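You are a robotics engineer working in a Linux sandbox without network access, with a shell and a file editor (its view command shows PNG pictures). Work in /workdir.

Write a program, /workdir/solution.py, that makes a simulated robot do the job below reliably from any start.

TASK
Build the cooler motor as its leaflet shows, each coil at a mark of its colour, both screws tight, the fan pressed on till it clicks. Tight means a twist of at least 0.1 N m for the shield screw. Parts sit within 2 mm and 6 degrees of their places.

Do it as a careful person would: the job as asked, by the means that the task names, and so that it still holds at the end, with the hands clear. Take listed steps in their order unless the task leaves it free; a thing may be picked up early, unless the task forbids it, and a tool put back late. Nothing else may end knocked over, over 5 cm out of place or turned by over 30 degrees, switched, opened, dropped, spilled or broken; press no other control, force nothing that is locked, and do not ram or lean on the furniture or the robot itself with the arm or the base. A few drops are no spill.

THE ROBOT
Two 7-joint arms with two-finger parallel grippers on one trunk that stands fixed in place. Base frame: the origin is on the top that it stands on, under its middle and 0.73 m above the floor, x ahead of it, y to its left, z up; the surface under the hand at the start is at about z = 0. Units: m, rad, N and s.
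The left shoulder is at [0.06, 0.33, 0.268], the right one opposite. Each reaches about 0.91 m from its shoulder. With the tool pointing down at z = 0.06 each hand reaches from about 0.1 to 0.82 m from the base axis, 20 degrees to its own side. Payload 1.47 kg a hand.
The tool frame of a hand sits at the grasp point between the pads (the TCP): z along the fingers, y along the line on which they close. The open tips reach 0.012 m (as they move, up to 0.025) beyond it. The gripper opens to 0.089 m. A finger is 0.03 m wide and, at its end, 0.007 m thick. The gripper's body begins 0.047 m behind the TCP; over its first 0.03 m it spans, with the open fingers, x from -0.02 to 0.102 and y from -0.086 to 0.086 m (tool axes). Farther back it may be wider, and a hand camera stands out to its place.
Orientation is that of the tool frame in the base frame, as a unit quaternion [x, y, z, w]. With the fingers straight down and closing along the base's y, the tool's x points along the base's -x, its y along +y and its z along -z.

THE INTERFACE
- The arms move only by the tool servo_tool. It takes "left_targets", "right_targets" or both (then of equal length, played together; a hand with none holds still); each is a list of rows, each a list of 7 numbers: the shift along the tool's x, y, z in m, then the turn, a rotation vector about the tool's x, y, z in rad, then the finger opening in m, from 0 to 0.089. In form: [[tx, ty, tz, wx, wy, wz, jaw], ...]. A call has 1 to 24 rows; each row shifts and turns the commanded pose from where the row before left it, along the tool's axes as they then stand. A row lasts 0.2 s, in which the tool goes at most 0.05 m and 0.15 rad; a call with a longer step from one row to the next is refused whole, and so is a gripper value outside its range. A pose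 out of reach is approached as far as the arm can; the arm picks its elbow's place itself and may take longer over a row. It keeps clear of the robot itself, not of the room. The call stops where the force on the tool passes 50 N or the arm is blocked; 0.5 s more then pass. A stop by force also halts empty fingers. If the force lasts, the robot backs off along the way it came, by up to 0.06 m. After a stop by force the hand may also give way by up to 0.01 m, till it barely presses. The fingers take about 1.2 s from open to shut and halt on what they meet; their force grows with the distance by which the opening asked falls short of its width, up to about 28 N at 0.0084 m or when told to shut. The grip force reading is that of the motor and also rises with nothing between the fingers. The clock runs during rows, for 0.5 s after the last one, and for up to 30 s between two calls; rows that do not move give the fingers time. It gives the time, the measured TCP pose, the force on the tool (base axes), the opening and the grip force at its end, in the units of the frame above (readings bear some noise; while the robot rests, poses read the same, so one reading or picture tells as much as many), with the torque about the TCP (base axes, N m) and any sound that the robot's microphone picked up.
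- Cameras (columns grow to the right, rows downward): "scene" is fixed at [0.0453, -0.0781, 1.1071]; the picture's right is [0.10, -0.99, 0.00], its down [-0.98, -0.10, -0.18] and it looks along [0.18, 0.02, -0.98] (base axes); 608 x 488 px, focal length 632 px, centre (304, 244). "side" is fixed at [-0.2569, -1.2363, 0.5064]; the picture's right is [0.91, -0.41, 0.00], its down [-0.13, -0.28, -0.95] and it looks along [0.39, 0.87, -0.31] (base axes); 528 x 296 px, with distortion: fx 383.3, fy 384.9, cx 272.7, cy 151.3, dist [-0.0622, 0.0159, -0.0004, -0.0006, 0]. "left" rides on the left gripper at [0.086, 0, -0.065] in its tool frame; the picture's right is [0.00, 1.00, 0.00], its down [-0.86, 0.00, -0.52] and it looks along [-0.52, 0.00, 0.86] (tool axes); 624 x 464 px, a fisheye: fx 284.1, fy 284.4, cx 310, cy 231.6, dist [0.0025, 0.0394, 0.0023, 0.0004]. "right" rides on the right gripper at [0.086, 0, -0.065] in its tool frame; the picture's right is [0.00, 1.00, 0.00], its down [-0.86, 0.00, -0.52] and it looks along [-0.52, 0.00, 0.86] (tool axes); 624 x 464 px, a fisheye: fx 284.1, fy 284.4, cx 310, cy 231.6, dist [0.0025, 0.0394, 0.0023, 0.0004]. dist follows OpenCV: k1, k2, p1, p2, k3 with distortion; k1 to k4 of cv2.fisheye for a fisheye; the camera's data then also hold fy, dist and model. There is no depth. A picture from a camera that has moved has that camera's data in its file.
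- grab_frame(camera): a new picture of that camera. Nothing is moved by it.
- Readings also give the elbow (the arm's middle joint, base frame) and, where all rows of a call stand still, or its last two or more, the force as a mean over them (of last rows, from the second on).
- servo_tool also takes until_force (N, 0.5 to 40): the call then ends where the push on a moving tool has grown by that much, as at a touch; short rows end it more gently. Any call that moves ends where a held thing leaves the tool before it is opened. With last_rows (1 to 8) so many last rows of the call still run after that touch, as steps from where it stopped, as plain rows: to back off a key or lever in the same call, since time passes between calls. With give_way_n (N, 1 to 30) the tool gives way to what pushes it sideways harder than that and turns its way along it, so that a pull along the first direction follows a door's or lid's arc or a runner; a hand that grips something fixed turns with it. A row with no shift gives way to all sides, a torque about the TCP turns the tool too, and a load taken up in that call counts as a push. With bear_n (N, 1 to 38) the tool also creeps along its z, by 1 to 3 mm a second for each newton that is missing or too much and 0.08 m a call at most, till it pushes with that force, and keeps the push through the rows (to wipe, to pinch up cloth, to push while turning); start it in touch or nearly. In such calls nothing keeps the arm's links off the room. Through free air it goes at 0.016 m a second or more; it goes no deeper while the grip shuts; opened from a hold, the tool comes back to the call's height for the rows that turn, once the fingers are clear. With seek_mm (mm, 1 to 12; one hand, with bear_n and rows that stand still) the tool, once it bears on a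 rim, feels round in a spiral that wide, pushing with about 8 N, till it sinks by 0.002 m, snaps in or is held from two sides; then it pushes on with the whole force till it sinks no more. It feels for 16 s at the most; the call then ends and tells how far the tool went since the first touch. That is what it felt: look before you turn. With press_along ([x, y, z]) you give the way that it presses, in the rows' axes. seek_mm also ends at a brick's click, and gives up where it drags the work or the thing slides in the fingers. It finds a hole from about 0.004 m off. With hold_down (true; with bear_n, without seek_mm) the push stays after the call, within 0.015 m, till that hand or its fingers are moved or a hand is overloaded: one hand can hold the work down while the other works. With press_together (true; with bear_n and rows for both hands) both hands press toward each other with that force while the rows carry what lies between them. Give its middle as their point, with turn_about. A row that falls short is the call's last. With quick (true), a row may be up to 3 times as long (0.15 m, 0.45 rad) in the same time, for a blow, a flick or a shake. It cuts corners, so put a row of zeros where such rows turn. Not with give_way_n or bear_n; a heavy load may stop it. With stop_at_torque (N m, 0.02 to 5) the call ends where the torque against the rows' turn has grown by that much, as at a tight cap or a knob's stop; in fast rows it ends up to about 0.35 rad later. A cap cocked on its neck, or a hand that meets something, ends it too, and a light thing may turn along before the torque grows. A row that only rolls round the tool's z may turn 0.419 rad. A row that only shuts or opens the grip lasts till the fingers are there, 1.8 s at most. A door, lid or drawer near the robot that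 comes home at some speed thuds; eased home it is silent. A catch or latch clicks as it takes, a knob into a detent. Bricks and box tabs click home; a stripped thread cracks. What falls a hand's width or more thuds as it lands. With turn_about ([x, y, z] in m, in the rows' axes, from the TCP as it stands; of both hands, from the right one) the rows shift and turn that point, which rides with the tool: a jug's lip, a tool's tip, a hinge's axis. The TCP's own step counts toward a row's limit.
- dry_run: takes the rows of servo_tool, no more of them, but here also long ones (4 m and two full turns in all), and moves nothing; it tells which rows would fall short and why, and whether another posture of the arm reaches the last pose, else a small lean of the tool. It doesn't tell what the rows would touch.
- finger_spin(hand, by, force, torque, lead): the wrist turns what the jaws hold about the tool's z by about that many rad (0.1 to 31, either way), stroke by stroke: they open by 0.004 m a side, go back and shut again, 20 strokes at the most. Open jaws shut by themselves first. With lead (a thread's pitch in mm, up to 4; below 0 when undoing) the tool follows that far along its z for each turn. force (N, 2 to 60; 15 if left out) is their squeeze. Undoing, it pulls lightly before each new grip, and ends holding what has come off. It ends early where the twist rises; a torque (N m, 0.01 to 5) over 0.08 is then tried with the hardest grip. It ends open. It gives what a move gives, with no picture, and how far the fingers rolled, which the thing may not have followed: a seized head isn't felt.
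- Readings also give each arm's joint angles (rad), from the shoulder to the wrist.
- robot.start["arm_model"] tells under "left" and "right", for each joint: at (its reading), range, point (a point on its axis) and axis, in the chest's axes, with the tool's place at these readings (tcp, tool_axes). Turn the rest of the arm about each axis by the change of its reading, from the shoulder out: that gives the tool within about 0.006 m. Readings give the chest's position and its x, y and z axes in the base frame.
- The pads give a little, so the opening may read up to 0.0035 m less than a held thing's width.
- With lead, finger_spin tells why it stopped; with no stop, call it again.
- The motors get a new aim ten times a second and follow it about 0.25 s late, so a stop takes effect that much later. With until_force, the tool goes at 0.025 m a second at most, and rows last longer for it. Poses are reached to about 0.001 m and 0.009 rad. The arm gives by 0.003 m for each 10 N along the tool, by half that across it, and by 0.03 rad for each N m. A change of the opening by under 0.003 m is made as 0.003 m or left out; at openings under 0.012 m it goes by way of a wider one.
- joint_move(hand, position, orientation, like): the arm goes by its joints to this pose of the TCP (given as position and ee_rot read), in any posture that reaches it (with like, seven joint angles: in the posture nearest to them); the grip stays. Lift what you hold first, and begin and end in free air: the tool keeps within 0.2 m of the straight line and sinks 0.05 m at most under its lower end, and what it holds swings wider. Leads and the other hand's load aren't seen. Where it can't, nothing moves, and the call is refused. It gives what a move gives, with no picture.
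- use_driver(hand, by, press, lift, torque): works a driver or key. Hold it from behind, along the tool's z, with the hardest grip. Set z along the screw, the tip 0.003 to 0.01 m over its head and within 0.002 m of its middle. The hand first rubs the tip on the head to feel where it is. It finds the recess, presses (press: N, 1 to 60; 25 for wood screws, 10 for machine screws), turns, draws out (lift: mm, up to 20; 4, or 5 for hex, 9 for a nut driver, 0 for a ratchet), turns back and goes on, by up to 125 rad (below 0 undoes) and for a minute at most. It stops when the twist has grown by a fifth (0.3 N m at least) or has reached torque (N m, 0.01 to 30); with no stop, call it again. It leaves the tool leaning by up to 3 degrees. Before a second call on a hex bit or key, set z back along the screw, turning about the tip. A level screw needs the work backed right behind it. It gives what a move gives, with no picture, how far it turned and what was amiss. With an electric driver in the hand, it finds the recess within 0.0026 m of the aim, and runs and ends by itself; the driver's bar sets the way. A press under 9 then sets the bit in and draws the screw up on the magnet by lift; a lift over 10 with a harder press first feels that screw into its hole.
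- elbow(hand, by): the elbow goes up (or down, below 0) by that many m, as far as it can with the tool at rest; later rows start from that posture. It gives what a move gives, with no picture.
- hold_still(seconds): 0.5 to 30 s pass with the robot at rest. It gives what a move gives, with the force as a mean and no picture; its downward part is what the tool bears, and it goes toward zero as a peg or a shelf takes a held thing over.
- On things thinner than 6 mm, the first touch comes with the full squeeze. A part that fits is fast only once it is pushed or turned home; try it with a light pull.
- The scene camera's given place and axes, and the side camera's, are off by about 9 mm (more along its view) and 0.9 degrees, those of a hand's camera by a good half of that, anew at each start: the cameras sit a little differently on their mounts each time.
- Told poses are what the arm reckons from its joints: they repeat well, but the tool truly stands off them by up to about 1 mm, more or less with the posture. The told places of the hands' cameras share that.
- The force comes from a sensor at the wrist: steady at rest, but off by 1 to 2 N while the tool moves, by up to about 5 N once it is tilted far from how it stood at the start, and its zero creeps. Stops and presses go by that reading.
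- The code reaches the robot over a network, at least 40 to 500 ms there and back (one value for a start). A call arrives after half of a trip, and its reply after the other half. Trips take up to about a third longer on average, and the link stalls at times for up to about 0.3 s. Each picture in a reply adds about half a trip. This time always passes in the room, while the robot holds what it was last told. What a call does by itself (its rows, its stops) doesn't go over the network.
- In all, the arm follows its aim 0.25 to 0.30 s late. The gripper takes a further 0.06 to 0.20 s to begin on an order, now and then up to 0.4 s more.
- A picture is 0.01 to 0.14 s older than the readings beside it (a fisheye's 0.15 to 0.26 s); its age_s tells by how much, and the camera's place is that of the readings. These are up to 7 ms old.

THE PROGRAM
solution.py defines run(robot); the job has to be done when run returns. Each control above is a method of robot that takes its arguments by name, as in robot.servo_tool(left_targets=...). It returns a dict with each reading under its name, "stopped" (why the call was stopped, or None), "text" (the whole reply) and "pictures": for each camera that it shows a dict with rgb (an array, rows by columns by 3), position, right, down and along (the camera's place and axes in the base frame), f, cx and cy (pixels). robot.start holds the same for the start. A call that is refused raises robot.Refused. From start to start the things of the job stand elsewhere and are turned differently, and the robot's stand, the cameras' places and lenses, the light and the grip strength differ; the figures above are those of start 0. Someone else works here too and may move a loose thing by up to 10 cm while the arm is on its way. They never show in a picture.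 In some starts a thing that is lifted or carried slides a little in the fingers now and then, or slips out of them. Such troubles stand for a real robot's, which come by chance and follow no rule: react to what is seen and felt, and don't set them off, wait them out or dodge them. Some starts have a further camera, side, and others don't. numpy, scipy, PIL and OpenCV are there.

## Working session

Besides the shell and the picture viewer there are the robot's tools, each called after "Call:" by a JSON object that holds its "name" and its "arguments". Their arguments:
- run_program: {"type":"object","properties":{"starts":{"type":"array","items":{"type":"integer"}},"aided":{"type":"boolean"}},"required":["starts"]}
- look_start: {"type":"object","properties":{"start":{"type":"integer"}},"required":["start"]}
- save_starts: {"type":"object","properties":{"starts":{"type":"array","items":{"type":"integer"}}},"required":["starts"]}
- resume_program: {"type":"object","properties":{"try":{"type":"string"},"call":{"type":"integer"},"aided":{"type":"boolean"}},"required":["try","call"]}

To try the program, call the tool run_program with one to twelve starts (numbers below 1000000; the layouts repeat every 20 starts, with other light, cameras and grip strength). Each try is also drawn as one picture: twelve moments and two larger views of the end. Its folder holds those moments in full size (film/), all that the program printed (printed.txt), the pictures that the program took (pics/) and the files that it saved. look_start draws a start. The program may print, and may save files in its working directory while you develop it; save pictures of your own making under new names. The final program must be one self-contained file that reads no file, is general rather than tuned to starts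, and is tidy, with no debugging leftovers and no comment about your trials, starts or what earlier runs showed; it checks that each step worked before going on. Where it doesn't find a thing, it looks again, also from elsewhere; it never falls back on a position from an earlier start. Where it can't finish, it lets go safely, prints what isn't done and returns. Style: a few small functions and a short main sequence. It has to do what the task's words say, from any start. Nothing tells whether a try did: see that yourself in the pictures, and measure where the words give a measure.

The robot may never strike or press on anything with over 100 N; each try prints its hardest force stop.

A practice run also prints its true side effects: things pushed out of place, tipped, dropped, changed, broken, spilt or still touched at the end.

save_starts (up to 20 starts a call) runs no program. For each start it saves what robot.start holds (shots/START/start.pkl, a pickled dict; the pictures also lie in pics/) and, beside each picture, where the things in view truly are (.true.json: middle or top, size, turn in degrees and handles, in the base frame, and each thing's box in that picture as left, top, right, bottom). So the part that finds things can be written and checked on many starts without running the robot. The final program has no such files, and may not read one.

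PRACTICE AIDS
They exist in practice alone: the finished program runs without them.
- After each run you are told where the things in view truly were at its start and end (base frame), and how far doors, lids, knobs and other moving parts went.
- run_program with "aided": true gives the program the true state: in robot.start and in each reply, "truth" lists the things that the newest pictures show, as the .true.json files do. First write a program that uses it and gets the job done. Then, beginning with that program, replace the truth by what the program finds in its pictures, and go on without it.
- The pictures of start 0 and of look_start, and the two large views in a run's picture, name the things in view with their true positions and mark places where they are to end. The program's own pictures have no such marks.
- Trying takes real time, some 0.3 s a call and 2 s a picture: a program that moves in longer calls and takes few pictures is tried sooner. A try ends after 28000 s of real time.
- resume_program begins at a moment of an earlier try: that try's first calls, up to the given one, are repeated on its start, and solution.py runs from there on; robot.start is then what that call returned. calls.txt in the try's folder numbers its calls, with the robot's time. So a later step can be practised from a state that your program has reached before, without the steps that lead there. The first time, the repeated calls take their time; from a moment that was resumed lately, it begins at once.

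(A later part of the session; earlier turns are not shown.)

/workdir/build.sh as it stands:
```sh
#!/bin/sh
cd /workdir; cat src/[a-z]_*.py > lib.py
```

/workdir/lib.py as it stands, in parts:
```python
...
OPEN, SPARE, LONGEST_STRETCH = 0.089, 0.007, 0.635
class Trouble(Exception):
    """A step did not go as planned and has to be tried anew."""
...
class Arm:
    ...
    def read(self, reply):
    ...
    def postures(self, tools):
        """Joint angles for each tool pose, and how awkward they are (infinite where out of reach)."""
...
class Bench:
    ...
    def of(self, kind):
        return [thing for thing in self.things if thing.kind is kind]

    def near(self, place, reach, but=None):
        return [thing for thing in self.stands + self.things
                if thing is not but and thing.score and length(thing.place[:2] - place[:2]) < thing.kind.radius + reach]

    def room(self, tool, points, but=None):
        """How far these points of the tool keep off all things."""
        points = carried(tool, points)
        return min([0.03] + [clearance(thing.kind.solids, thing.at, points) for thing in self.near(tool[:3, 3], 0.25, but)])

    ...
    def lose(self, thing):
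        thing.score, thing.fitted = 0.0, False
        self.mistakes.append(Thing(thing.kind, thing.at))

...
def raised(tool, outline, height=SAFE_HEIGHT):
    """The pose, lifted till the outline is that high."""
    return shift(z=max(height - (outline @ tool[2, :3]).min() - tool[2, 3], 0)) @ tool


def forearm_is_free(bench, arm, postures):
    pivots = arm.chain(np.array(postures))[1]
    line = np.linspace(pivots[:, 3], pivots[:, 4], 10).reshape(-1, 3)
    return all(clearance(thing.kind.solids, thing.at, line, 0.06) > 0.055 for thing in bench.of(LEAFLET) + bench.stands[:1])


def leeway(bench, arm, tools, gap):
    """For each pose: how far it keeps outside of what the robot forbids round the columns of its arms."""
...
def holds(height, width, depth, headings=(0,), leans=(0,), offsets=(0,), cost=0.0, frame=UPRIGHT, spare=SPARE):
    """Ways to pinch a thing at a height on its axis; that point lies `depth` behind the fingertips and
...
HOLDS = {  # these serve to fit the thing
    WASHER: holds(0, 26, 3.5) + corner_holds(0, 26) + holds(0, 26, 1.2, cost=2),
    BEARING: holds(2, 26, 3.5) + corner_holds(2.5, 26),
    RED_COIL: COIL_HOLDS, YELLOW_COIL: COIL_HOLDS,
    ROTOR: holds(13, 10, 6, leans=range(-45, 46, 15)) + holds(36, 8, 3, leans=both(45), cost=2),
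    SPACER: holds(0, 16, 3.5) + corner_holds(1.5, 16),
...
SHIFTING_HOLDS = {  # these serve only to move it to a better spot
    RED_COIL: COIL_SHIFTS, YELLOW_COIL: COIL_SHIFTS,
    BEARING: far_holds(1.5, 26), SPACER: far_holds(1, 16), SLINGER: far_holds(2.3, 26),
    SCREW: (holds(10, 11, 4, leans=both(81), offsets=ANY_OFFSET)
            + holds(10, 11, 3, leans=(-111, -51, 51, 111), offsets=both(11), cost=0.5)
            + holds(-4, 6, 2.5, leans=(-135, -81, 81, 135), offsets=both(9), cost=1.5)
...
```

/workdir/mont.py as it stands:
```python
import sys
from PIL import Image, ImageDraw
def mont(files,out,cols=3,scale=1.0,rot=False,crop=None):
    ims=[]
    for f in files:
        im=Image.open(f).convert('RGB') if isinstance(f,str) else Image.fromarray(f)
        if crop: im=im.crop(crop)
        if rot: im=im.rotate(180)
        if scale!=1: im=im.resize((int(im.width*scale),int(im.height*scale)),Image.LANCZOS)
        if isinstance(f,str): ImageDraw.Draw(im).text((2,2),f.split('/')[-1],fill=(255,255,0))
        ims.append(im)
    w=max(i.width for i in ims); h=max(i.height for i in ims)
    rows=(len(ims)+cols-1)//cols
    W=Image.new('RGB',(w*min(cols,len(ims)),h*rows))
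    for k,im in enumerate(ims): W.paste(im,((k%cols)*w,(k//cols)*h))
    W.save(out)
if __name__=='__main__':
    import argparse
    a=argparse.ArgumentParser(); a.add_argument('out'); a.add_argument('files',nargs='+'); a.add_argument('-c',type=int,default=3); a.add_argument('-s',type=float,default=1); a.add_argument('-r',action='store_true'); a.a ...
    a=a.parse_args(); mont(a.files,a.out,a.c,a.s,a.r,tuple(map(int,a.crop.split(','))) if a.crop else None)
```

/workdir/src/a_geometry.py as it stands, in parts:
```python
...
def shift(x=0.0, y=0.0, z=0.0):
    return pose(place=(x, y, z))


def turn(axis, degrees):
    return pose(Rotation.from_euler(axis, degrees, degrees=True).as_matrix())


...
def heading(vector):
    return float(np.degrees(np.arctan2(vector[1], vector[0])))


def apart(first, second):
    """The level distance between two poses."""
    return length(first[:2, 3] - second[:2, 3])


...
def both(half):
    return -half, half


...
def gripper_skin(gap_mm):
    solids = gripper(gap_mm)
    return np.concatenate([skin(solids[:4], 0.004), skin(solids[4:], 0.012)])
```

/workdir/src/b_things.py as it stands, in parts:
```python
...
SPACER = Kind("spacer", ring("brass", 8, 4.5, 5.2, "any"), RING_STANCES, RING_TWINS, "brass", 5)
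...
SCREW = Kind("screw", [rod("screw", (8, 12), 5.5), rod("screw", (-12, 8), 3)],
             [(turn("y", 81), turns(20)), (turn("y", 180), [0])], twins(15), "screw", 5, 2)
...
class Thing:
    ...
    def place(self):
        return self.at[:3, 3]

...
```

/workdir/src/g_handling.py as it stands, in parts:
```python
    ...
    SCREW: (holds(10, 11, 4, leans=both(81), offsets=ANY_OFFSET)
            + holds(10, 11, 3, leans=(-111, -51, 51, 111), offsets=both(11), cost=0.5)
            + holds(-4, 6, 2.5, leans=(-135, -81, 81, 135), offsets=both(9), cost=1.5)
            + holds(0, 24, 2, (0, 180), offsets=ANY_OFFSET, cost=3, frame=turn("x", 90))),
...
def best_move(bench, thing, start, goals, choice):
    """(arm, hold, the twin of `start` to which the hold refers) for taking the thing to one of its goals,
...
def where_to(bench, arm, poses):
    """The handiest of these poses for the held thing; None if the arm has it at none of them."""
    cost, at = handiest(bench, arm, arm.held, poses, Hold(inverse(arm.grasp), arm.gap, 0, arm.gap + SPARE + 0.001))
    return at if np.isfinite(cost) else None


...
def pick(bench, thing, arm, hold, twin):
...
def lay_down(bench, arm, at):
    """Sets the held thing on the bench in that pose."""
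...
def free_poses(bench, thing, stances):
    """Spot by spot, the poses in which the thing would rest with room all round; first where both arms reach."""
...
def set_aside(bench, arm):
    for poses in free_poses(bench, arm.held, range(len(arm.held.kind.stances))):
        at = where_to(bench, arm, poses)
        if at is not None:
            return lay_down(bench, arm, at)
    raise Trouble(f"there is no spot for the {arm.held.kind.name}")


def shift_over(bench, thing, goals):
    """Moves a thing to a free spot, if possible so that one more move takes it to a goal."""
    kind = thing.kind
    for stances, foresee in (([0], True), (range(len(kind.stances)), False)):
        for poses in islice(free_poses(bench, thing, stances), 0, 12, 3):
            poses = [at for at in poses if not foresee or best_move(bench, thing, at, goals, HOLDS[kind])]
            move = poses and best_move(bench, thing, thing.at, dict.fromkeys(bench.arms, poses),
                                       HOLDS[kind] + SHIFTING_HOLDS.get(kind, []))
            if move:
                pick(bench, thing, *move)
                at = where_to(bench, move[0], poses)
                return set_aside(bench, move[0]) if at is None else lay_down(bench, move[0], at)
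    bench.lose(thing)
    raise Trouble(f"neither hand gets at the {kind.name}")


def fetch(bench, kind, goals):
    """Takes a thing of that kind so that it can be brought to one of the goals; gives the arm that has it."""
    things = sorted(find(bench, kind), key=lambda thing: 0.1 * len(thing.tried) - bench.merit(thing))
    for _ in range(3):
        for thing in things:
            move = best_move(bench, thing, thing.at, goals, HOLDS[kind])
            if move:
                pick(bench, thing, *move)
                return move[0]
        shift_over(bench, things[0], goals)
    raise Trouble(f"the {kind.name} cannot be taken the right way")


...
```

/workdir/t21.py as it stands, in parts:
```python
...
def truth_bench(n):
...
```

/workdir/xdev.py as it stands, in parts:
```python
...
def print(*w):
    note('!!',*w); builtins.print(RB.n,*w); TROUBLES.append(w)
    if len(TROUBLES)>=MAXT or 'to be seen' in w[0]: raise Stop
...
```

```bash
cd /workdir; cat src/c_vision.py; cat lg.py dev.py
```

```text
# ---------------------------------------------------------------- seeing

class View:
    """A picture of a hand's fisheye camera; `offset` is how the camera truly sits on its mount,
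    `links` are the solids of the arms that may be in the way."""

    def __init__(self, picture, tool, gap, offset, links=()):
        self.picture, self.tool, self.offset = picture, tool, offset
        self.told = told_pose(picture)
        self.rgb = picture["rgb"].astype(np.float32)
        self.focal, self.middle = np.array([picture["f"], picture["fy"]]), np.array([picture["cx"], picture["cy"]])
        rows, columns = self.rgb.shape[:2]
        rays = self.rays(np.dstack(np.meshgrid(np.arange(columns), np.arange(rows)))[::2, ::2]).reshape(-1, 3)
        free = cast(gripper(round(gap / MM))[:-1], tool, self.eye, rays)[1] < 0
        free &= cast(links, np.eye(4), self.eye, rays)[1] < 0
        free &= rays @ self.camera[:3, 2] > np.cos(LENS_ANGLE)
        small = self.rgb[::2, ::2]
        self.free = cv2.resize(cv2.erode(free.reshape(small.shape[:2]).astype(np.uint8), np.ones((5, 5))),
                               (columns, rows), interpolation=cv2.INTER_NEAREST)
        self.wood = wood_colour(small.reshape(-1, 3)[free & (rays[:, 2] < -0.4)])
        self.tint = tints(self.rgb, self.wood)
        self.votes = lru_cache(maxsize=None)(lambda colour: votes(self.tint, colour) * self.free)

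    @property
    def camera(self):
        return self.told @ nudged(np.eye(4), self.offset)

    @property
    def eye(self):
        return self.camera[:3, 3]

    def _bent(self, angle):
        return angle * np.polyval([*self.picture["dist"][::-1], 1], angle ** 2)

    def project(self, points):
        local = carried(inverse(self.camera), points)
        side = np.hypot(local[..., 0], local[..., 1]) + 1e-12
        scale = self._bent(np.arctan2(side, local[..., 2])) / side
        return self.middle + self.focal * local[..., :2] * scale[..., None]

    def rays(self, pixels):
        flat = (pixels - self.middle) / self.focal
        side, angles = np.linalg.norm(flat, axis=-1, keepdims=True) + 1e-12, np.linspace(0, 1.6, 400)
        angle = np.interp(side, self._bent(angles), angles)
        return np.concatenate([flat / side * np.sin(angle), np.cos(angle)], -1) @ self.camera[:3, :3].T

    def pixels(self, points):
        """Where rows of points appear, in the form that `picked` takes."""
        return self.project(points).astype(np.float32)

    def unexplained(self, things):
        """The free part of the picture that none of these things covers."""
        free = self.free.copy()
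        for thing in things:
            if unit(thing.place - self.eye) @ self.camera[:3, 2] > 0.3 - 3 * thing.kind.radius:
                for points in thing.kind.skins:
                    hull = cv2.convexHull(self.project(carried(thing.at, points)).round().astype(np.int32))
                    cv2.polylines(cv2.fillConvexPoly(free, hull, 0), [hull], True, 0, 4)
        return free

    def shows(self, points):
        """Whether the gripper and the picture's rim leave these points visible."""
        return picked(self.free, self.pixels(np.atleast_2d(points)[None]))[0] > 0


def picked(image, pixels):
    return cv2.remap(image, pixels, None, cv2.INTER_LINEAR)


LENS_ANGLE = 1.08


def told_pose(picture):
    axes = np.array([picture["right"], picture["down"], picture["along"]]).T
    return pose(Rotation.from_matrix(axes).as_matrix(), picture["position"])


def tints(rgb, wood):
    """Colours as compared with the bench's wood: redness, blueness and brightness, all as logarithms."""
    logs = np.log(np.maximum(rgb, 0) / wood + 0.06)
    return np.stack([logs[..., 0] - logs[..., 1], logs[..., 2] - logs[..., 1], logs.mean(-1)], -1)


TINTS = {  # the mean of the three, and their spread
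    "wood": (0.01, 0.0, -0.15, 0.035, 0.035, 0.45), "red": (0.9, 0.12, -0.55, 0.3, 0.12, 0.45),
    "yellow": (0.0, -0.75, 0.0, 0.12, 0.25, 0.4), "copper": (0.35, -0.25, -0.7, 0.3, 0.35, 0.55),
    "white": (-0.05, 0.14, 0.2, 0.08, 0.09, 0.35), "iron": (-0.04, 0.16, -0.7, 0.07, 0.09, 0.35),
    "black": (-0.08, 0.18, -1.0, 0.06, 0.08, 0.3), "hole": (0.0, 0.0, -1.4, 0.3, 0.3, 0.5),
    "blue": (-0.1, 0.45, -1.0, 0.12, 0.09, 0.6), "seal": (0.45, 0.21, -0.3, 0.25, 0.07, 0.4),
    "steel": (-0.06, 0.23, 0.2, 0.1, 0.07, 0.45), "grey": (-0.13, 0.22, 0.0, 0.04, 0.06, 0.35),
    "brass": (0.06, -0.2, -0.3, 0.09, 0.18, 0.6), "teal": (-0.54, 0.15, -0.4, 0.13, 0.06, 0.45),
    "screw": (-0.06, 0.14, -0.6, 0.06, 0.08, 0.5), "cream": (-0.12, 0.17, 0.45, 0.04, 0.05, 0.22),
    "brown": (0.3, -0.16, -0.55, 0.06, 0.07, 0.3), "stator": (-0.14, 0.24, -0.3, 0.06, 0.05, 0.35),
    "tab": (-0.03, 0.14, -0.7, 0.08, 0.08, 0.6), "card": (-0.14, 0.21, 0.5, 0.05, 0.06, 0.22)}
STRONG = ("red", "yellow", "teal", "brown", "laden", "brass")  # these keep their hue on upright faces; the others mirror the bench


def votes(tint, colour):
    """From -1 to 1: how much more these tints look like that colour than like the bench or anything else."""
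    def likelihood(name):
        mean, spread = np.float32(TINTS[name]).reshape(2, 3)
        return -0.5 * (((tint - mean) / spread) ** 2).sum(-1) - np.log(spread).sum()
    if colour == "laden":  # the rail, with or without its rings
        return np.max([votes(tint, name) for name in ("brown", "seal", "blue", "steel")], axis=0)
    rival = np.maximum(likelihood("wood"), likelihood("brown") if colour == "brass" else -np.inf)
    vote = np.tanh((likelihood(colour) - np.logaddexp(rival, 0.0)) / 3)
    return cv2.morphologyEx(vote, cv2.MORPH_CLOSE, np.ones((21, 21))) if colour == "card" else vote  # over its drawings


def wood_colour(colours):
    """The bench's colour, from pixels of which many show it."""
    red, green, blue = colours.T
    wood = (red > 0.95 * green) & (red < 1.7 * green) & (blue < 0.9 * red) & (blue > 0.45 * green) & (green > 45)
    return np.median(colours[wood] if wood.sum() > 200 else colours, axis=0) + 1e-3


class Patch:
    """A square part of a view, as a pinhole camera would see it that looks straight at a point."""

    def __init__(self, view, centre, radius, size):
        self.eye, self.size = view.eye, size
        along = unit(centre - self.eye)
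        right = unit(np.cross(along, view.camera[:3, :3] @ (0.4, 0.9, 0)))
        self.axes = np.array([right, np.cross(along, right), along])
        self.focal = size / 2 * length(centre - self.eye) / radius
        self.rays = self.ray(np.dstack(np.meshgrid(np.arange(size), np.arange(size))))
        pixels = view.pixels(self.eye + self.rays)
        self.rgb, self.free = picked(view.rgb, pixels), picked(view.free, pixels) > 0
        self.wood = view.wood
        self.blur = max(0.6, 0.9 * self.focal / view.focal[0])

    def ray(self, pixels):
        flat = (np.asarray(pixels) - (self.size - 1) / 2) / self.focal
        return unit(flat @ self.axes[:2] + self.axes[2])

    def draw(self, solids, at):
        depth, face = cast(solids, at, self.eye, self.rays.reshape(-1, 3))
        return depth.reshape(self.free.shape), face.reshape(self.free.shape)

    def nearest(self, things):
        """The distance, pixel by pixel, to the nearest of these things."""
        depths = [self.draw(thing.kind.solids, thing.at)[0] for thing in things]
        return np.min([np.full(self.free.shape, np.inf)] + depths, axis=0)


def blurred(image, sigma):
    return cv2.GaussianBlur(image.astype(np.float32), (0, 0), sigma)


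def outline_terms(patch, kind, at, hidden, softness):
    """Least-squares terms that pull the borders of the drawn faces onto those of the picture, and how much
    of the picture's detail these borders explain."""
    depth, face = patch.draw(kind.solids, at)
    face, depth = kind.regions[face], np.minimum(depth, 9)
    free = patch.free & ~(hidden < np.where(face < 0, length(at[:3, 3] - patch.eye), depth))
    image = np.sqrt(np.maximum(patch.rgb, 0) / patch.wood)
    sigma = np.hypot(patch.blur, softness)
    drawn, slopes = np.zeros_like(image), np.zeros((2, *image.shape), np.float32)
    for number in np.unique(face):
        soft = blurred(face == number, sigma)
        weight = ((face == number) * free * blurred(face == number, patch.blur) ** 6)[..., None]
        local = blurred(np.dstack([image * weight, weight]), 3 * patch.blur + softness)
        mean = (image * weight).sum((0, 1)) / (weight.sum() + 1e-9)
        colour = (local[..., :3] + 1e-4 * mean) / (local[..., 3:] + 1e-4)
        drawn += soft[..., None] * colour
        slopes += np.array(np.gradient(soft))[::-1, ..., None] * colour
    error = (blurred(image, softness) if softness else image) - drawn
    width = np.ones((2 * int(2 * sigma) + 1,) * 2, np.uint8)
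    depth = cv2.erode(depth, width)
    used = (depth < 9) & (cv2.erode(free.astype(np.uint8), width) > 0) & (np.abs(slopes).sum((0, 3)) > 0.005)
    seen = patch.rays[used] * depth[used, None]
    local = seen @ patch.axes.T
    flow = patch.focal / local[:, 2, None, None] * (patch.axes[:2] - (local[:, :2] / local[:, 2:])[..., None] * patch.axes[2])
    flow = np.concatenate([flow, np.cross((seen + patch.eye - at[:3, 3])[:, None], flow)], -1)
    jacobian = -np.einsum("dnc,ndk->nck", slopes[:, used], flow)
    left, whole = (0.003 + (rest[used] ** 2).sum(1) for rest in (error, image - blurred(image, 3 * sigma)))
    weight = 1 / left / (4 * sigma ** 2)
    return (np.einsum("n,nck,ncl->kl", weight, jacobian, jacobian),
            np.einsum("n,nck,nc->k", weight, jacobian, error[used]), np.log(whole / left).sum() / sigma ** 2)


def refine(kind, at, views, freedom, hiding=(), axes=np.eye(3)):
    """The pose at which the shape best fits the views, and how much of their detail it explains. `freedom` is the
    expected error along and about `axes` (mm, degrees); `hiding` are things that may stand in the way."""
    spread = np.kron(np.eye(2), axes) * np.r_[np.array(freedom[:3]) * MM, np.radians(freedom[3:])]
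    size = int(np.clip(2 * kind.radius / 0.0005, 80, 220))
    patches = [Patch(view, at[:3, 3], 1.1 * kind.radius + 0.005, size) for view in views]
    hidden, total = [patch.nearest(hiding) for patch in patches], np.zeros(6)
    for softness in (2.5, 2.5, 1.5, 1.5, 0.7, 0, 0, 0):
        terms = [outline_terms(patch, kind, nudged(at, spread @ total), depth, softness)
                 for patch, depth in zip(patches, hidden)]
        normal, pull, explained = (sum(column) for column in zip(*terms))
        total += 1.3 * np.linalg.solve(spread.T @ normal @ spread + np.eye(6), spread.T @ pull - total)
    return nudged(at, spread @ total), explained


class Judge:
    """Scores poses of a shape near one place by the colours that a view has there: the shape's own colours on
    it, and round it the bare bench, or at least not more of the shape's colour."""

    def __init__(self, kind, view, place, hiding):
        self.kind, self.view = kind, view
        self.patch = Patch(view, place, 1.25 * kind.radius + 0.005, 80 if kind in (RAIL, DRIVER) else 44)
        self.hidden = self.patch.nearest(hiding)

    def tally(self, at, shifts):
        """For each shift of the pose: the votes on the shape, their number, those round it, and their number."""
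        kind, view, patch = self.kind, self.view, self.patch
        depth, face = patch.draw(kind.solids, at)
        upward = np.r_[kind.normals @ at[2, :3] > 0.35, False]
        colours = np.where(upward | np.isin(kind.colours, STRONG), kind.colours, "any")[face]
        depth = np.minimum(depth, 9)
        blur = 2 * int(min(1.5 * patch.blur, 3)) + 1
        rim = cv2.erode(depth, np.ones((blur, blur))) == 9
        depth = np.where(face < 0, cv2.erode(depth, np.ones((blur + 4, blur + 4))), depth)
        colours[face < 0] = "any"
        colours[rim] = np.where(np.isinf(self.hidden) & (kind is not LEAFLET), "wood", "rim")[rim]
        asked = (depth < 9) & (depth < self.hidden + 0.001) & (colours != "any")
        sums = np.zeros((4, len(shifts)))
        if asked.any():
            points = patch.eye + patch.rays[asked] * depth[asked, None]
            still, along_x, along_y = view.pixels(points + np.array([[[0, 0, 0]], [[MM, 0, 0]], [[0, MM, 0]]]))
            pixels = still + np.tensordot(np.float32(shifts[:, :2] / MM), [along_x - still, along_y - still], 1)
            for colour in set(colours[asked]):
                these, row = np.ascontiguousarray(pixels[:, colours[asked] == colour]), 2 * (colour in ("wood", "rim"))
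                sums[row + 1] += picked(view.free, these).sum(1)
                if colour != "rim":
                    sums[row] += picked(view.votes(colour), these).sum(1) * (0.4 if row else 1)
                if row:
                    sums[row] -= 0.6 * np.maximum(picked(view.votes(kind.key), these), 0).sum(1)
        return sums


def level_shifts(reach, count):
    return np.array([(x, y, 0) for x in np.linspace(-reach, reach, count) for y in np.linspace(-reach, reach, count)])


def likeness(kind, at, views, hiding=()):
    """Up to 1: how well the views agree that the shape is there; 0 if they hardly show it."""
    sums = sum(Judge(kind, view, at[:3, 3], hiding).tally(at, np.zeros((1, 3))) for view in views)[:, 0]
    return float(sums[0] / (sums[1] + 10) + sums[2] / (sums[3] + 10))


def best_poses(kind, poses, views, reach, hiding=()):
    """These poses, each moved level by up to `reach` to where the views vote most for it: the best few."""
    def ranked(candidates, shifts):
        judges = [Judge(kind, view, candidates[0][:3, 3], hiding) for view in views]
        totals = [sum(judge.tally(at, shifts) for judge in judges)[::2].sum(0) for at in candidates]
        return [(total.max(), shift(*shifts[total.argmax()]) @ at) for total, at in zip(totals, candidates)]

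    step = min(0.2 * kind.radius, 0.8 * kind.spot * MM)
    rough = sorted(ranked(poses, level_shifts(reach, 2 * int(reach / step) + 3)), key=lambda pair: -pair[0])
    fine = [ranked([at], level_shifts(step, 7))[0] for _, at in rough[:6]]
    return [at for _, at in sorted(fine, key=lambda pair: -pair[0])]


def hints(kind, views, area, hiding):
    """Places within the area (x from, to; y from, to) that have the kind's telltale colour and bare bench
    nearby, best first."""
    spacing = max(0.002, kind.spot * MM / 5)
    height = 0.5 * kind.poses((0, 0, 0))[0][2, 3] + 0.006
    x, y = np.meshgrid(np.arange(*area[0], spacing), np.arange(*area[1], spacing))
    grid, sums = np.dstack([x, y, np.full(x.shape, height)]), np.zeros((3, *x.shape))
    for view in views:
        rows = np.abs(y[:, 0] - view.eye[1]) < 0.25 + view.eye[2] / 2
        if not rows.any():
            continue
        pixels = view.pixels(grid[rows])
        weight = picked(view.unexplained(hiding), pixels) * (0.09 / ((grid[rows] - view.eye) ** 2).sum(2)) ** 3
        sums[:, rows] += weight * np.array([np.maximum(picked(view.votes(kind.key), pixels), 0),
                                            picked(view.votes("wood"), pixels) > -0.2, np.ones(weight.shape)])
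    colour, wood = sums[:2] / (sums[2] + 0.02)
    sigma = kind.spot * MM / spacing
    spots = blurred(colour, sigma) - 0.7 * blurred(colour, 2.5 * sigma)
    peaks = (spots == cv2.dilate(spots, np.ones((5, 5)))) & (spots > 0.04)
    peaks &= blurred(wood, (0.02 + kind.radius / 2) / spacing) > 0.1
    return grid[peaks][np.argsort(-spots[peaks])]


def leaflet_pose(at, views):
    """The leaflet is too large for one picture. This is the pose near `at` at which, in all views together,
    its foot and its sides part the white of the card from the rest."""
    foot = shift(-0.097, 0, -0.132)
    for reach in (0.03, 0.03, 0.012, 0.012, 0.005, 0.0025):
        rims = [[(-out, y, 0) for y in np.linspace(-0.18, 0.18, 13)]
                + [(up, side * (0.21 + out), 0) for up in np.linspace(0.04, 0.2, 6) for side in (1, -1)] for out in both(reach)]
        poses = [at @ foot @ shift(*step) @ turn("z", angle) for step in level_shifts(reach, 5)
                 for angle in np.linspace(-250, 250, 5) * reach]
        inner, outer = np.stack([carried(guess @ turn("y", -59.7), rims) for guess in poses], 1)
        scores = 0
        for view in views:
            card = view.votes("card")
            scores += (picked(card, view.pixels(inner)) - 1.5 * np.maximum(picked(card, view.pixels(outer)), 0)).sum(1)
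        at = poses[np.argmax(scores)] @ inverse(foot)
    return at
import sys,re
d=sys.argv[1]; a=int(sys.argv[2]) if len(sys.argv)>2 else 0; b=int(sys.argv[3]) if len(sys.argv)>3 else 9999; skip=sys.argv[4] if len(sys.argv)>4 else '^$'
last=None
for l in open(f'runs/{d}/log.txt'):
    try: n=int(l[:4])
    except: continue
    if not a<=n<=b or re.search(skip,l): continue
    l=re.sub(r'\["stopped in row (\d+) \(\w+ hand\): the force on the tool changed.*?"\]',r'touch@\1',l.rstrip()); l=re.sub(r' +',' ',l).replace('[ ','[').replace(' ]',']')
    if 'true-est' in l: print(' |',l.split('true-est')[1].strip(),end=''); continue
    key=l.split(' ')[:4]
    if 'move' in key and key[:3]==last: continue
    last=key[:3]; print('\n'+l.strip()[:210],end='')
print()
from lib import *
import pickle, time
from mont import mont
np.set_printoptions(precision=4,suppress=True,linewidth=170)
MOUNT=pose(Rotation.from_euler('zxy',[90,0,-31.1],degrees=True).as_matrix(),(0.086,0,-0.0645))
D2={'l':np.array([-.0012,-.0023,.0079,-.0034,.0035,.0039]),'r':np.array([-.0025,-.0034,-.0027,-.007,-.0047,.009])}
def load(f,d):
    pic=pickle.load(open(f if f.endswith('.pkl') else f+'.pkl','rb'))
    return View(pic,told_pose(pic)@inverse(MOUNT),pic['gap'],d)
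def overlay(v,kind,at,n=300,pad=1.15,lines=True,gain=1.4,extra=()):
    p=Patch(v,at[:3,3],pad*kind.radius+0.003,n); im=np.clip(255*(np.maximum(p.rgb,0)/255)**(1/gain),0,255).astype(np.uint8)
    if lines:
      for k,a in ((kind,at),*extra):
        f=k.regions[p.draw(k.solids,a)[1]]; e=(f!=np.roll(f,1,0))|(f!=np.roll(f,1,1)); im[e]=(im[e]*0.4+np.array([0,255,0])*0.6)
      im[~p.free]=im[~p.free]//2+np.array([0,0,70],np.uint8)
    return np.ascontiguousarray(im[::-1,::-1])
def txt(im,s,y=12):
    cv2.putText(im,s,(2,y),0,0.42,(255,255,0),1); return im
KN={'washer':WASHER,'bearing':BEARING,'red pole':RED_COIL,'yellow pole':YELLOW_COIL,'rotor spacer':SPACER,'cage rotor':ROTOR,'motor shield':SHIELD,'shield screw':SCREW,'slinger':SLINGER,'fan':FAN,'screwdriver':DRIVER,'frame':HOUSING,'leaflet':LEAFLET}
def kind_of(t):
    return next((k for n,k in KN.items() if n in t['name']),None)
def true_pose(t):
    k=kind_of(t); y=t['yaw']
    if k in (SHIELD,HOUSING,LEAFLET): y+=90
    at=shift(*t['centre'])@turn('z',y)
    if k is DRIVER: at=at@k.stances[0][0]
    return at
def dataset(d):
    data,truth,model=pickle.load(open(f'runs/{d}/data.pkl','rb')); return data,truth
def views_of(data,off):
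    return [View(pic,told_pose(pic)@inverse(MOUNT),gap,off[side]) for tag,side,pic,tool,gap,tr in data]
class Fake:
    def __init__(s,n): s.start=pickle.load(open(f'/workdir/shots/{n%40}/start.pkl','rb'))
def survey_of(d):
    n=int(d.split('start')[1]); B=Bench(Fake(n)); data,off,things=pickle.load(open(f'runs/{d}/survey.pkl','rb')); vs=[]
    for side,pic,tool,q,q2,gap in data:
        A=B.arms[side=='right']; O=B.other(A); A.angles,O.angles=q,q2; O.tool=O.chain(q2[None])[0][0]
        vs.append(View(pic,tool,gap,off[side],A.links(False)+O.links(True))); vs[-1].side=side
    return B,vs,things
def masked(v):
    im=v.rgb.astype(np.uint8).copy(); im[v.free==0]=im[v.free==0]//2+np.array([0,0,90],np.uint8); return im
import json,glob
def all_truth(n):
    out=[]
    for m in (n%20,n%20+20):
      for f in glob.glob(f'/workdir/shots/{m}/pics/*.true.json'):
        t=json.load(open(f)); t=t if isinstance(t,list) else t['things']
        for x in t:
            if kind_of(x) and not any(o['name']==x['name'] and length(np.subtract(o['centre'],x['centre']))<.006 for o in out): out.append(x)
    return out
KK={k.name:k for k in KINDS+(LEAFLET,)}
def run_views(d,pick=lambda n:True):
    out=[]
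    for n,side,pic,tool,off,free,things in pickle.load(open(f'/workdir/runs/{d}/views.pkl','rb')):
        if not pick(n): continue
        pic=dict(pic,rgb=cv2.imdecode(pic['rgb'],1)); v=View(pic,tool,0.089,off); v.free=np.unpackbits(free).reshape(v.free.shape); v.n,v.side=n,side
        v.things=[Thing(KK[k],*r) for k,*r in things]; out.append(v)
    return out
def run_bench(d,job):
    st=next(s for s in pickle.load(open(f'/workdir/runs/{d}/states.pkl','rb')) if s['done']==job)
    B=Bench(Fake(int(d.split('start')[1]))); B.things=[Thing(KK[n],*r) for n,*r in st['things']]; B.area=st['area']; B.marks={KK[n]:v for n,v in st['marks'].items()}
    for a,x,h in zip(B.arms,st['arms'],st['held']): a.__dict__.update(x); a.held=None if h is None else B.things[h]
    return B
```

```bash
cd /workdir; ./build.sh; (python t22.py 7 8 & python t22.py 18 19; wait); python - <<'E'
from t21 import *
for n in (7,18):
    B,H=truth_bench(n); print(n,H)
    for t in B.things: print('  ',t.kind.name,t.place.round(3),round(heading(t.at[:3,0])),t.at[:3,2].round(2))
E
```

```text
18 25 red coil [0.2, 0.19] <l c1 tilt20 room30 [0.36, 0.03] z1.0> <r c0 tilt0 room16 | red coil [0.25, 0.35] <l c2 tilt20 room30 [0.36, 0.03] z1.0> <r c0 tilt0 room16 | spacer [0.11, -0.26] neither hand gets at the spacer
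7 26 red coil [0.14, 0.25] <l c2 tilt33 room17 [0.3, 0.09] z1.0> <r c0 tilt0 room15 | red coil [0.22, 0.26] <l c1 tilt20 room15 [0.3, 0.09] z1.0> <r c0 tilt0 room15 | red coil [0.18, 0.33] <l c2 tilt33 room8 [0.3, 0.09] z1.0> <l c0 tilt0 room15 | screw [0.59, -0.23] neither hand gets at the screw
7 [0.355 0.01  0.   ]
   housing [0.355 0.01  0.021] 0 [0. 0. 1.]
   leaflet [0.629 0.01  0.132] 0 [0. 0. 1.]
   block [ 0.445 -0.23   0.008] 0 [0. 0. 1.]
   rail [ 0.24  -0.235  0.004] 0 [0. 0. 1.]
   washer [ 0.24  -0.172  0.015] -90 [0. 0. 1.]
   bearing [ 0.24  -0.227  0.018] -90 [0. 0. 1.]
   red coil [0.265 0.163 0.02 ] 106 [0. 0. 1.]
   yellow coil [0.221 0.115 0.02 ] 79 [0. 0. 1.]
   red coil [0.142 0.247 0.02 ] -167 [0. 0. 1.]
   yellow coil [0.298 0.216 0.02 ] -20 [0. 0. 1.]
   red coil [0.221 0.255 0.02 ] 50 [0. 0. 1.]
   yellow coil [0.331 0.307 0.02 ] 112 [0. 0. 1.]
   red coil [0.18  0.328 0.02 ] 40 [0. 0. 1.]
   yellow coil [0.345 0.415 0.02 ] 157 [0. 0. 1.]
   rotor [ 0.236 -0.065  0.042] 137 [0. 0. 1.]
   spacer [ 0.299 -0.281  0.005] 107 [0. 0. 1.]
   bearing [ 0.24  -0.283  0.018] -90 [0. 0. 1.]
   shield [0.435 0.175 0.013] 80 [0. 0. 1.]
   slinger [ 0.167 -0.055  0.003] -138 [0. 0. 1.]
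   screw [ 0.587 -0.228  0.005] 100 [-0.17  0.97  0.16]
18 [ 0.355 -0.09   0.   ]
   housing [ 0.355 -0.09   0.021] 0 [0. 0. 1.]
   leaflet [ 0.629 -0.09   0.132] 0 [0. 0. 1.]
   block [ 0.445 -0.33   0.008] 0 [0. 0. 1.]
   rail [ 0.24  -0.335  0.004] 0 [0. 0. 1.]
   washer [ 0.24  -0.272  0.015] -90 [0. 0. 1.]
   bearing [ 0.239 -0.327  0.018] -91 [0. 0. 1.]
   red coil [0.204 0.021 0.02 ] -64 [0. 0. 1.]
   yellow coil [0.276 0.013 0.02 ] -1 [0. 0. 1.]
   red coil [0.218 0.128 0.02 ] 112 [0. 0. 1.]
   yellow coil [0.396 0.078 0.02 ] -7 [0. 0. 1.]
   red coil [0.205 0.192 0.02 ] -9 [0. 0. 1.]
   yellow coil [0.317 0.077 0.02 ] 6 [0. 0. 1.]
   red coil [0.254 0.351 0.02 ] 11 [0. 0. 1.]
   yellow coil [0.302 0.254 0.02 ] 108 [0. 0. 1.]
   rotor [ 0.475 -0.16   0.042] -70 [0. 0. 1.]
   spacer [ 0.111 -0.263  0.005] -45 [0. 0. 1.]
   bearing [ 0.24  -0.383  0.018] -90 [0. 0. 1.]
   shield [ 0.173 -0.127  0.013] 65 [0. 0. 1.]
   slinger [ 0.487 -0.289  0.003] -58 [0. 0. 1.]
   screw [ 0.39  -0.318  0.005] 138 [-0.73  0.66  0.16]
```

View /workdir/shots/7/pics/000_scene.png

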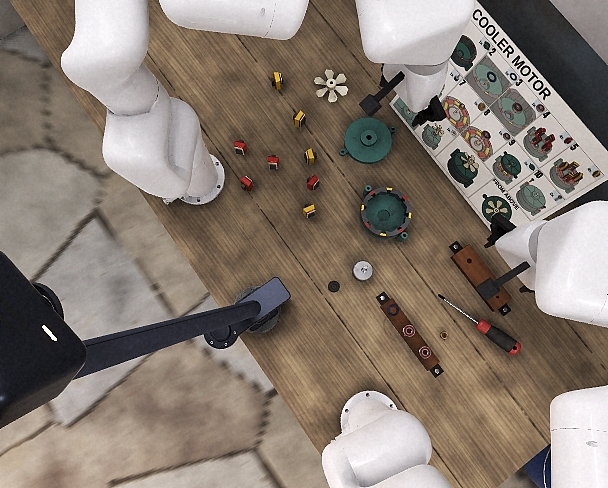

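```bash
cd /workdir; cat > t36.py <<'E'
from t21 import *
def why(B,th,choice):
    for hold in choice:
        for arm in B.arms:
            tools=np.array([th.at@tw@hold.tool for tw in th.kind.twins]); hand=gripper_skin(round(hold.opening*1e3))
            spare=leeway(B,arm,tools,hold.opening); lowest=(hand@tools[:,2,:3].T).min(0)+tools[:,2,3]
            ok=(tools[:,2,2]<-.5)&(np.abs(tools[:,2,1])<.24)
            idx=np.flatnonzero(ok)
            if not len(idx): continue
            cost=arm.postures(tools[idx])[1]; hi=arm.postures([raised(t,hand) for t in tools[idx]])[1]
            rows=[(min(lowest[i]+.0015,spare[i],B.room(tools[i],hand,th)),i,c,h) for i,c,h in zip(idx,cost,hi) if np.isfinite(c)]
            if rows:
                m,i,c,h=max(rows); t=tools[i]
                print(arm.side[0],f'cost{hold.cost:.1f} low{lowest[i]*1e3:.1f} spare{spare[i]*1e3:.1f} room{B.room(t,hand,th)*1e3:.1f} c{c:.1f} h{h:.1f} z{t[:3,2].round(2)} cam{heading(t[:3,0]):.0f}',forearm_is_free(B,arm,arm.postures([t])[0]))
if __name__=='__main__':
    B,H=truth_bench(7); th=[t for t in B.of(SCREW) if t.place[0]>.55][0]
    why(B,th,HOLDS[SCREW]+SHIFTING_HOLDS[SCREW])
    B,H=truth_bench(18); th=B.of(SPACER)[0]
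    why(B,th,HOLDS[SPACER]+SHIFTING_HOLDS[SPACER])
E
python t36.py
```

```text
l cost2.5 low1.4 spare322.4 room-52.2 c0.6 h0.5 z[ 0.13 -0.75 -0.64] cam-80 True
r cost2.5 low1.4 spare387.9 room-52.2 c0.4 h0.4 z[ 0.13 -0.75 -0.64] cam-80 True
r cost2.5 low2.4 spare429.5 room-25.2 c0.1 h0.1 z[ 0.  0. -1.] cam-80 True
r cost3.3 low2.4 spare430.2 room-36.1 c0.1 h0.1 z[ 0.  0. -1.] cam-80 True
r cost3.3 low2.4 spare429.1 room-14.4 c0.1 h0.1 z[ 0.  0. -1.] cam-80 True
r cost2.5 low2.4 spare429.2 room-25.2 c0.1 h0.1 z[ 0. -0. -1.] cam100 True
r cost3.3 low2.4 spare429.0 room-18.3 c0.1 h0.1 z[ 0. -0. -1.] cam100 True
r cost3.3 low2.4 spare429.7 room-36.1 c0.1 h0.1 z[ 0. -0. -1.] cam100 True
r cost3.8 low1.8 spare429.5 room-8.2 c0.3 h0.2 z[-0.09  0.49 -0.87] cam-80 True
r cost3.8 low-9.2 spare428.9 room5.6 c0.3 h0.2 z[-0.09  0.49 -0.87] cam-80 True
l cost3.8 low-9.2 spare322.0 room-52.6 c0.3 h0.2 z[ 0.09 -0.49 -0.87] cam-80 True
r cost3.8 low-9.2 spare428.6 room-52.6 c0.3 h0.3 z[ 0.09 -0.49 -0.87] cam-80 True
l cost3.8 low1.8 spare321.7 room-46.9 c0.2 h0.2 z[ 0.09 -0.49 -0.87] cam-80 True
r cost3.8 low1.8 spare429.5 room-46.9 c0.3 h0.3 z[ 0.09 -0.49 -0.87] cam-80 True
l cost3.8 low1.8 spare322.0 room-48.2 c0.3 h0.3 z[ 0.09 -0.49 -0.87] cam100 True
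r cost3.8 low1.8 spare429.2 room-48.2 c0.2 h0.2 z[ 0.09 -0.49 -0.87] cam100 True
l cost3.8 low-9.2 spare323.1 room-52.5 c0.3 h0.3 z[ 0.09 -0.49 -0.87] cam100 True
r cost3.8 low-9.2 spare428.6 room-52.5 c0.2 h0.2 z[ 0.09 -0.49 -0.87] cam100 True
r cost3.8 low-9.2 spare428.9 room-5.9 c0.3 h0.3 z[-0.09  0.49 -0.87] cam100 True
r cost3.8 low1.8 spare429.2 room-8.2 c0.3 h0.3 z[-0.09  0.49 -0.87] cam100 True
r cost4.6 low-35.0 spare431.4 room13.7 c0.3 h0.3 z[-0.14  0.8  -0.59] cam-80 True
r cost4.6 low-49.6 spare431.5 room19.1 c0.3 h0.3 z[-0.14  0.8  -0.59] cam-80 True
r cost4.6 low1.7 spare431.8 room-20.5 c0.1 h0.1 z[ 0.  0. -1.] cam-80 True
r cost4.6 low1.7 spare431.4 room-6.4 c0.1 h0.1 z[ 0.  0. -1.] cam-80 True
r cost4.6 low1.7 spare431.4 room-17.8 c0.1 h0.1 z[ 0. -0. -1.] cam100 True
r cost4.6 low1.7 spare431.6 room-20.5 c0.1 h0.1 z[ 0. -0. -1.] cam100 True
r cost4.6 low-16.7 spare431.7 room19.1 c0.4 h0.4 z[-0.14  0.8  -0.59] cam100 True
r cost4.6 low-2.1 spare431.4 room13.7 c0.4 h0.4 z[-0.14  0.8  -0.59] cam100 True
r cost3.0 low-7.5 spare427.5 room-5.4 c0.4 h0.2 z[ 0.47  0.22 -0.86] cam5 True
r cost3.8 low-6.9 spare421.3 room-5.4 c0.2 h0.1 z[ 0.23  0.19 -0.95] cam8 True
r cost3.8 low-2.7 spare431.8 room-4.6 c0.1 h0.3 z[ 0.68  0.23 -0.7 ] cam1 True
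r cost3.0 low-7.3 spare434.5 room-6.3 c0.5 h0.3 z[ 0.47  0.22 -0.86] cam-175 True
r cost3.8 low-1.8 spare444.0 room-8.7 c0.5 h0.3 z[ 0.47  0.22 -0.86] cam-175 True
r cost3.8 low-6.7 spare429.1 room-7.2 c0.3 h1.0 z[ 0.23  0.19 -0.95] cam-172 True
l cost0.0 low1.5 spare-130.9 room-24.3 c0.0 h0.0 z[-0. -0. -1.] cam-60 True
l cost1.3 low4.0 spare-120.0 room-7.5 c0.1 h0.1 z[ 0. -0. -1.] cam60 True
l cost2.0 low3.2 spare-129.9 room-25.3 c0.2 h0.2 z[-0.15  0.15 -0.98] cam135 True
l cost2.6 low2.6 spare-130.5 room-31.0 c1.1 h1.5 z[-0.2   0.35 -0.91] cam120 True
l cost3.2 low2.2 spare-131.3 room-24.4 c0.4 h0.3 z[ 0.5  -0.29 -0.82] cam-30 False
l cost3.8 low1.9 spare-122.4 room0.9 c0.7 h0.5 z[-0.36 -0.62 -0.69] cam-120 True
l cost1.3 low4.0 spare-128.7 room-23.6 c0.0 h0.0 z[-0. -0. -1.] cam-45 True
l cost2.0 low3.2 spare-129.9 room-25.3 c0.1 h0.1 z[-0.15  0.15 -0.98] cam-45 True
l cost2.6 low2.6 spare-130.5 room-31.0 c0.6 h1.0 z[-0.2   0.35 -0.91] cam-60 True
l cost3.2 low2.2 spare-127.0 room-5.2 c0.5 h0.4 z[-0.29 -0.5  -0.82] cam60 True
r cost3.2 low2.2 spare-4.8 room-5.2 c0.9 h0.4 z[-0.29 -0.5  -0.82] cam60 True
l cost3.8 low-15.0 spare-122.4 room-5.8 c0.6 h0.5 z[-0.36 -0.62 -0.69] cam60 True
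r cost3.8 low-15.0 spare-10.4 room0.7 c0.7 h0.3 z[ 0.19 -0.69 -0.69] cam105 True
l cost4.1 low7.1 spare-124.1 room-5.9 c0.5 h0.4 z[-0.29 -0.5  -0.82] cam60 True
r cost4.1 low7.1 spare1.6 room-5.9 c0.9 h0.5 z[-0.15 -0.55 -0.82] cam75 True
l cost4.1 low7.1 spare-124.1 room-5.9 c0.5 h0.4 z[-0.35 -0.45 -0.82] cam52 True
r cost4.1 low7.1 spare-3.8 room-5.9 c0.9 h0.5 z[-0.08 -0.57 -0.82] cam82 True
```

```bash
cd /workdir; cat > t37.py <<'E'
from t21 import *
B,H=truth_bench(18); th=B.of(SPACER)[0]; arm=B.arms[1]
res=[]
for lean in (-24,-28,-31,-35,-40):
  for off in (-11,-12.5):
    for spare in (SPARE,):
      h=holds(1.5,16,2.5,leans=[lean],offsets=[off],spare=spare)[0]
      tools=np.array([shift(*th.place)@turn('z',a)@h.tool for a in range(-40,130,5)]); hand=gripper_skin(round(h.opening*1e3))
      sp=leeway(B,arm,tools,h.opening); c=arm.postures(tools)[1]; low=(hand@tools[0,2,:3]).min()+tools[0,2,3]
      print(lean,off,f'low{low*1e3:.1f}',' '.join(f'{heading(t[:3,0]):.0f}:{s*1e3:.1f}/{B.room(t,hand,th)*1e3:.0f}/{k:.1f}' for t,s,k in zip(tools,sp,c) if np.isfinite(k) and s>-.003))
E
python t37.py
```

```text
-24 -11 low2.6 
-24 -12.5 low3.2 
-28 -11 low2.4 
-28 -12.5 low3.1 
-31 -11 low2.3 
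-31 -12.5 low3.1 
-35 -11 low2.2 
-35 -12.5 low3.0 
-40 -11 low-2.6 60:-2.7/-5/0.6 65:-2.7/-5/0.7
-40 -12.5 low-1.6 
```

```bash
cd /workdir; cat > t37.py <<'E'
from t21 import *
B,H=truth_bench(18); th=B.of(SPACER)[0]; arm=B.arms[1]
res=[]
for lean in (-24,-28,-31,-35,-40):
  for off in (-8.5,-11,):
    for spare in (.045,OPEN,):
      h=holds(1,16,1,leans=[lean],offsets=[off],spare=spare)[0]
      tools=np.array([shift(*th.place)@turn('z',a)@h.tool for a in range(-40,130,5)]); hand=gripper_skin(round(h.opening*1e3))
      sp=leeway(B,arm,tools,h.opening); c=arm.postures(tools)[1]; low=(hand@tools[0,2,:3]).min()+tools[0,2,3]
      print(lean,off,spare,f'low{low*1e3:.1f}',' '.join(f'{heading(t[:3,0]):.0f}:{s*1e3:.1f}/{B.room(t,hand,th)*1e3:.0f}/{k:.1f}' for t,s,k in zip(tools,sp,c) if np.isfinite(k) and s>-.001))
E
python t37.py
```

```text
-24 -8.5 0.045 low6.6 
-24 -8.5 0.089 low14.0 
-24 -11 0.045 low7.7 
-24 -11 0.089 low15.0 
-28 -8.5 0.045 low6.1 
-28 -8.5 0.089 low13.2 
-28 -11 0.045 low7.3 
-28 -11 0.089 low14.4 
-31 -8.5 0.045 low5.7 
-31 -8.5 0.089 low12.6 
-31 -11 0.045 low7.0 
-31 -11 0.089 low13.9 
-35 -8.5 0.045 low5.2 55:0.3/-6/0.8 60:3.0/-6/0.8 65:2.9/-6/0.9 70:0.2/-6/0.9
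-35 -8.5 0.089 low7.1 50:1.8/-6/0.8 55:5.5/-6/0.8 60:9.1/-6/0.8 65:8.9/-6/0.9 70:5.3/-6/0.9 75:1.6/-6/0.9
-35 -11 0.045 low6.7 60:1.1/-4/0.9 65:1.0/-4/0.9
-35 -11 0.089 low8.5 50:-0.1/-4/0.9 55:3.7/-4/0.9 60:7.3/-4/0.9 65:7.1/-4/0.9 70:3.5/-4/0.9 75:-0.3/-4/0.9
-40 -8.5 0.045 low-3.6 50:-0.4/-6/0.6 55:2.3/-6/0.6 60:5.0/-6/0.6 65:4.8/-6/0.6 70:2.2/-6/0.7 75:-0.6/-6/0.7
-40 -8.5 0.089 low-3.6 45:-0.0/-6/0.6 50:3.7/-6/0.6 55:7.4/-6/0.6 60:10.9/-6/0.6 65:10.8/-6/0.6 70:7.2/-6/0.7 75:3.6/-6/0.7 80:-0.2/-6/0.7
-40 -11 0.045 low-2.0 55:0.5/-5/0.6 60:3.2/-5/0.6 65:3.1/-5/0.6 70:0.4/-5/0.7
-40 -11 0.089 low-2.0 50:2.0/-5/0.6 55:5.7/-5/0.6 60:9.3/-5/0.6 65:9.1/-5/0.6 70:5.5/-5/0.7 75:1.8/-5/0.7
```

```bash
cd /workdir; python - <<'E'
import re
p='src/g_handling.py'; s=open(p).read()
s=s.replace("holds(10, 11, 3, leans=(-111, -51, 51, 111), offsets=both(11), cost=0.5)","holds(10, 11, 3, leans=(-126, -111, -51, -36, 36, 51, 111, 126), offsets=both(11), cost=0.5)")
a=s.index("def shift_over"); b=s.index("def fetch")
s=s[:a]+'''def way_aside(bench, thing, goals=None):
    """(move, poses) that take a thing to a free spot, if possible so that one more move takes it to a goal."""
    kind = thing.kind
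    for stances, foresee in (([0], goals), (range(len(kind.stances)), None)):
        for poses in islice(free_poses(bench, thing, stances), 0, 12, 3):
            poses = [at for at in poses if not foresee or best_move(bench, thing, at, goals, HOLDS[kind])]
            move = poses and best_move(bench, thing, thing.at, dict.fromkeys(bench.arms, poses),
                                       HOLDS[kind] + SHIFTING_HOLDS.get(kind, []))
            if move:
                return move, poses
    return None


def hindrance(bench, thing):
    """The loose neighbour without which a hand would get at the thing, if there is one."""
    for other in sorted(bench.near(thing.place, 0.15, thing), key=lambda other: apart(other.at, thing.at)):
        if other.kind in HOLDS and not other.fitted:
            score, other.score = other.score, 0.0
            way, other.score = way_aside(bench, thing), score
            if way:
                return other
    return None


def shift_over(bench, thing, goals):
    """Moves a thing to a better spot, or else what keeps the hands from it."""
    moved, way = thing, way_aside(bench, thing, goals)
    if not way:
        moved = hindrance(bench, thing)
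        way = moved and way_aside(bench, moved)
    if not way:
        bench.lose(thing)
        raise Trouble(f"neither hand gets at the {thing.kind.name}")
    (arm, hold, twin), poses = way
    pick(bench, moved, arm, hold, twin)
    at = where_to(bench, arm, poses)
    return set_aside(bench, arm) if at is None else lay_down(bench, arm, at)


'''+s[b:]
s=s.replace("    for _ in range(3):\n        for thing in things:","    for _ in range(4):\n        for thing in things:")
open(p,'w').write(s)
E
./build.sh; (python t22.py 7 8 & python t22.py 18 19; wait)
```

```text
7 27 red coil [0.14, 0.25] <l c2 tilt33 room17 [0.3, 0.09] z1.0> <r c0 tilt0 room15 | red coil [0.22, 0.26] <l c1 tilt20 room15 [0.3, 0.09] z1.0> <r c0 tilt0 room15 | red coil [0.18, 0.33] <l c2 tilt33 room8 [0.3, 0.09] z1.0> <l c0 tilt0 room15 | screw [0.59, -0.23] neither hand gets at the screw
18 31 red coil [0.2, 0.19] <l c1 tilt20 room30 [0.36, 0.03] z1.0> <r c0 tilt0 room16 | red coil [0.25, 0.35] <l c2 tilt20 room30 [0.36, 0.03] z1.0> <r c0 tilt0 room16 | spacer [0.11, -0.26] <l c0 tilt0 room30 [0.36, 0.09] z1.0> <r c4 tilt35 room16 [0.24, -0.03] z1.0> <l c0 tilt0 room30
```

```bash
cd /workdir; python - <<'E' | grep -v "^l" | awk '$2 ~ /cost3.8|cost4.6/' | head -30
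from t36 import *
B,H=truth_bench(7); th=[t for t in B.of(SCREW) if t.place[0]>.55][0]
why(B,th,SHIFTING_HOLDS[SCREW][6:22])
import lib; lib.note=print
print(way_aside(B,th))
E
```

```text
r cost3.8 low-13.4 spare429.3 room-4.7 c0.3 h0.3 z[-0.12  0.7  -0.71] cam-80 True
r cost3.8 low-29.0 spare428.9 room6.1 c0.3 h0.3 z[-0.12  0.7  -0.71] cam-80 True
r cost3.8 low1.8 spare429.5 room-8.2 c0.3 h0.2 z[-0.09  0.49 -0.87] cam-80 True
r cost3.8 low-9.2 spare428.9 room5.6 c0.3 h0.2 z[-0.09  0.49 -0.87] cam-80 True
r cost3.8 low-9.2 spare428.6 room-52.6 c0.3 h0.3 z[ 0.09 -0.49 -0.87] cam-80 True
r cost3.8 low1.8 spare429.5 room-46.9 c0.3 h0.3 z[ 0.09 -0.49 -0.87] cam-80 True
r cost3.8 low1.8 spare429.2 room-48.2 c0.2 h0.2 z[ 0.09 -0.49 -0.87] cam100 True
r cost3.8 low-9.2 spare428.6 room-52.5 c0.2 h0.2 z[ 0.09 -0.49 -0.87] cam100 True
r cost3.8 low-9.2 spare428.9 room-5.9 c0.3 h0.3 z[-0.09  0.49 -0.87] cam100 True
r cost3.8 low1.8 spare429.2 room-8.2 c0.3 h0.3 z[-0.09  0.49 -0.87] cam100 True
r cost3.8 low-14.1 spare428.9 room1.7 c0.4 h0.4 z[-0.12  0.7  -0.71] cam100 True
r cost3.8 low1.5 spare429.1 room-4.7 c0.4 h0.4 z[-0.12  0.7  -0.71] cam100 True
```

```bash
cd /workdir; sed -i 's/leans=(-126, -111, -51, -36, 36, 51, 111, 126), offsets=both(11)/leans=(-111, -51, 51, 111), offsets=both(11)/; s/leans=(-135, -81, 81, 135), offsets=both(9)/leans=(-135, -81, 81, 135), offsets=both(11)/' src/g_handling.py; ./build.sh; python t22.py 7 8
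```

```text
7 19 red coil [0.14, 0.25] <l c2 tilt33 room17 [0.3, 0.09] z1.0> <r c0 tilt0 room15 | red coil [0.22, 0.26] <l c1 tilt20 room15 [0.3, 0.09] z1.0> <r c0 tilt0 room15 | red coil [0.18, 0.33] <l c2 tilt33 room8 [0.3, 0.09] z1.0> <l c0 tilt0 room15 | screw [0.59, -0.23] <r c5 tilt54 room13 [0.3, -0.09] z0.2> <r c3 tilt50 room10
```

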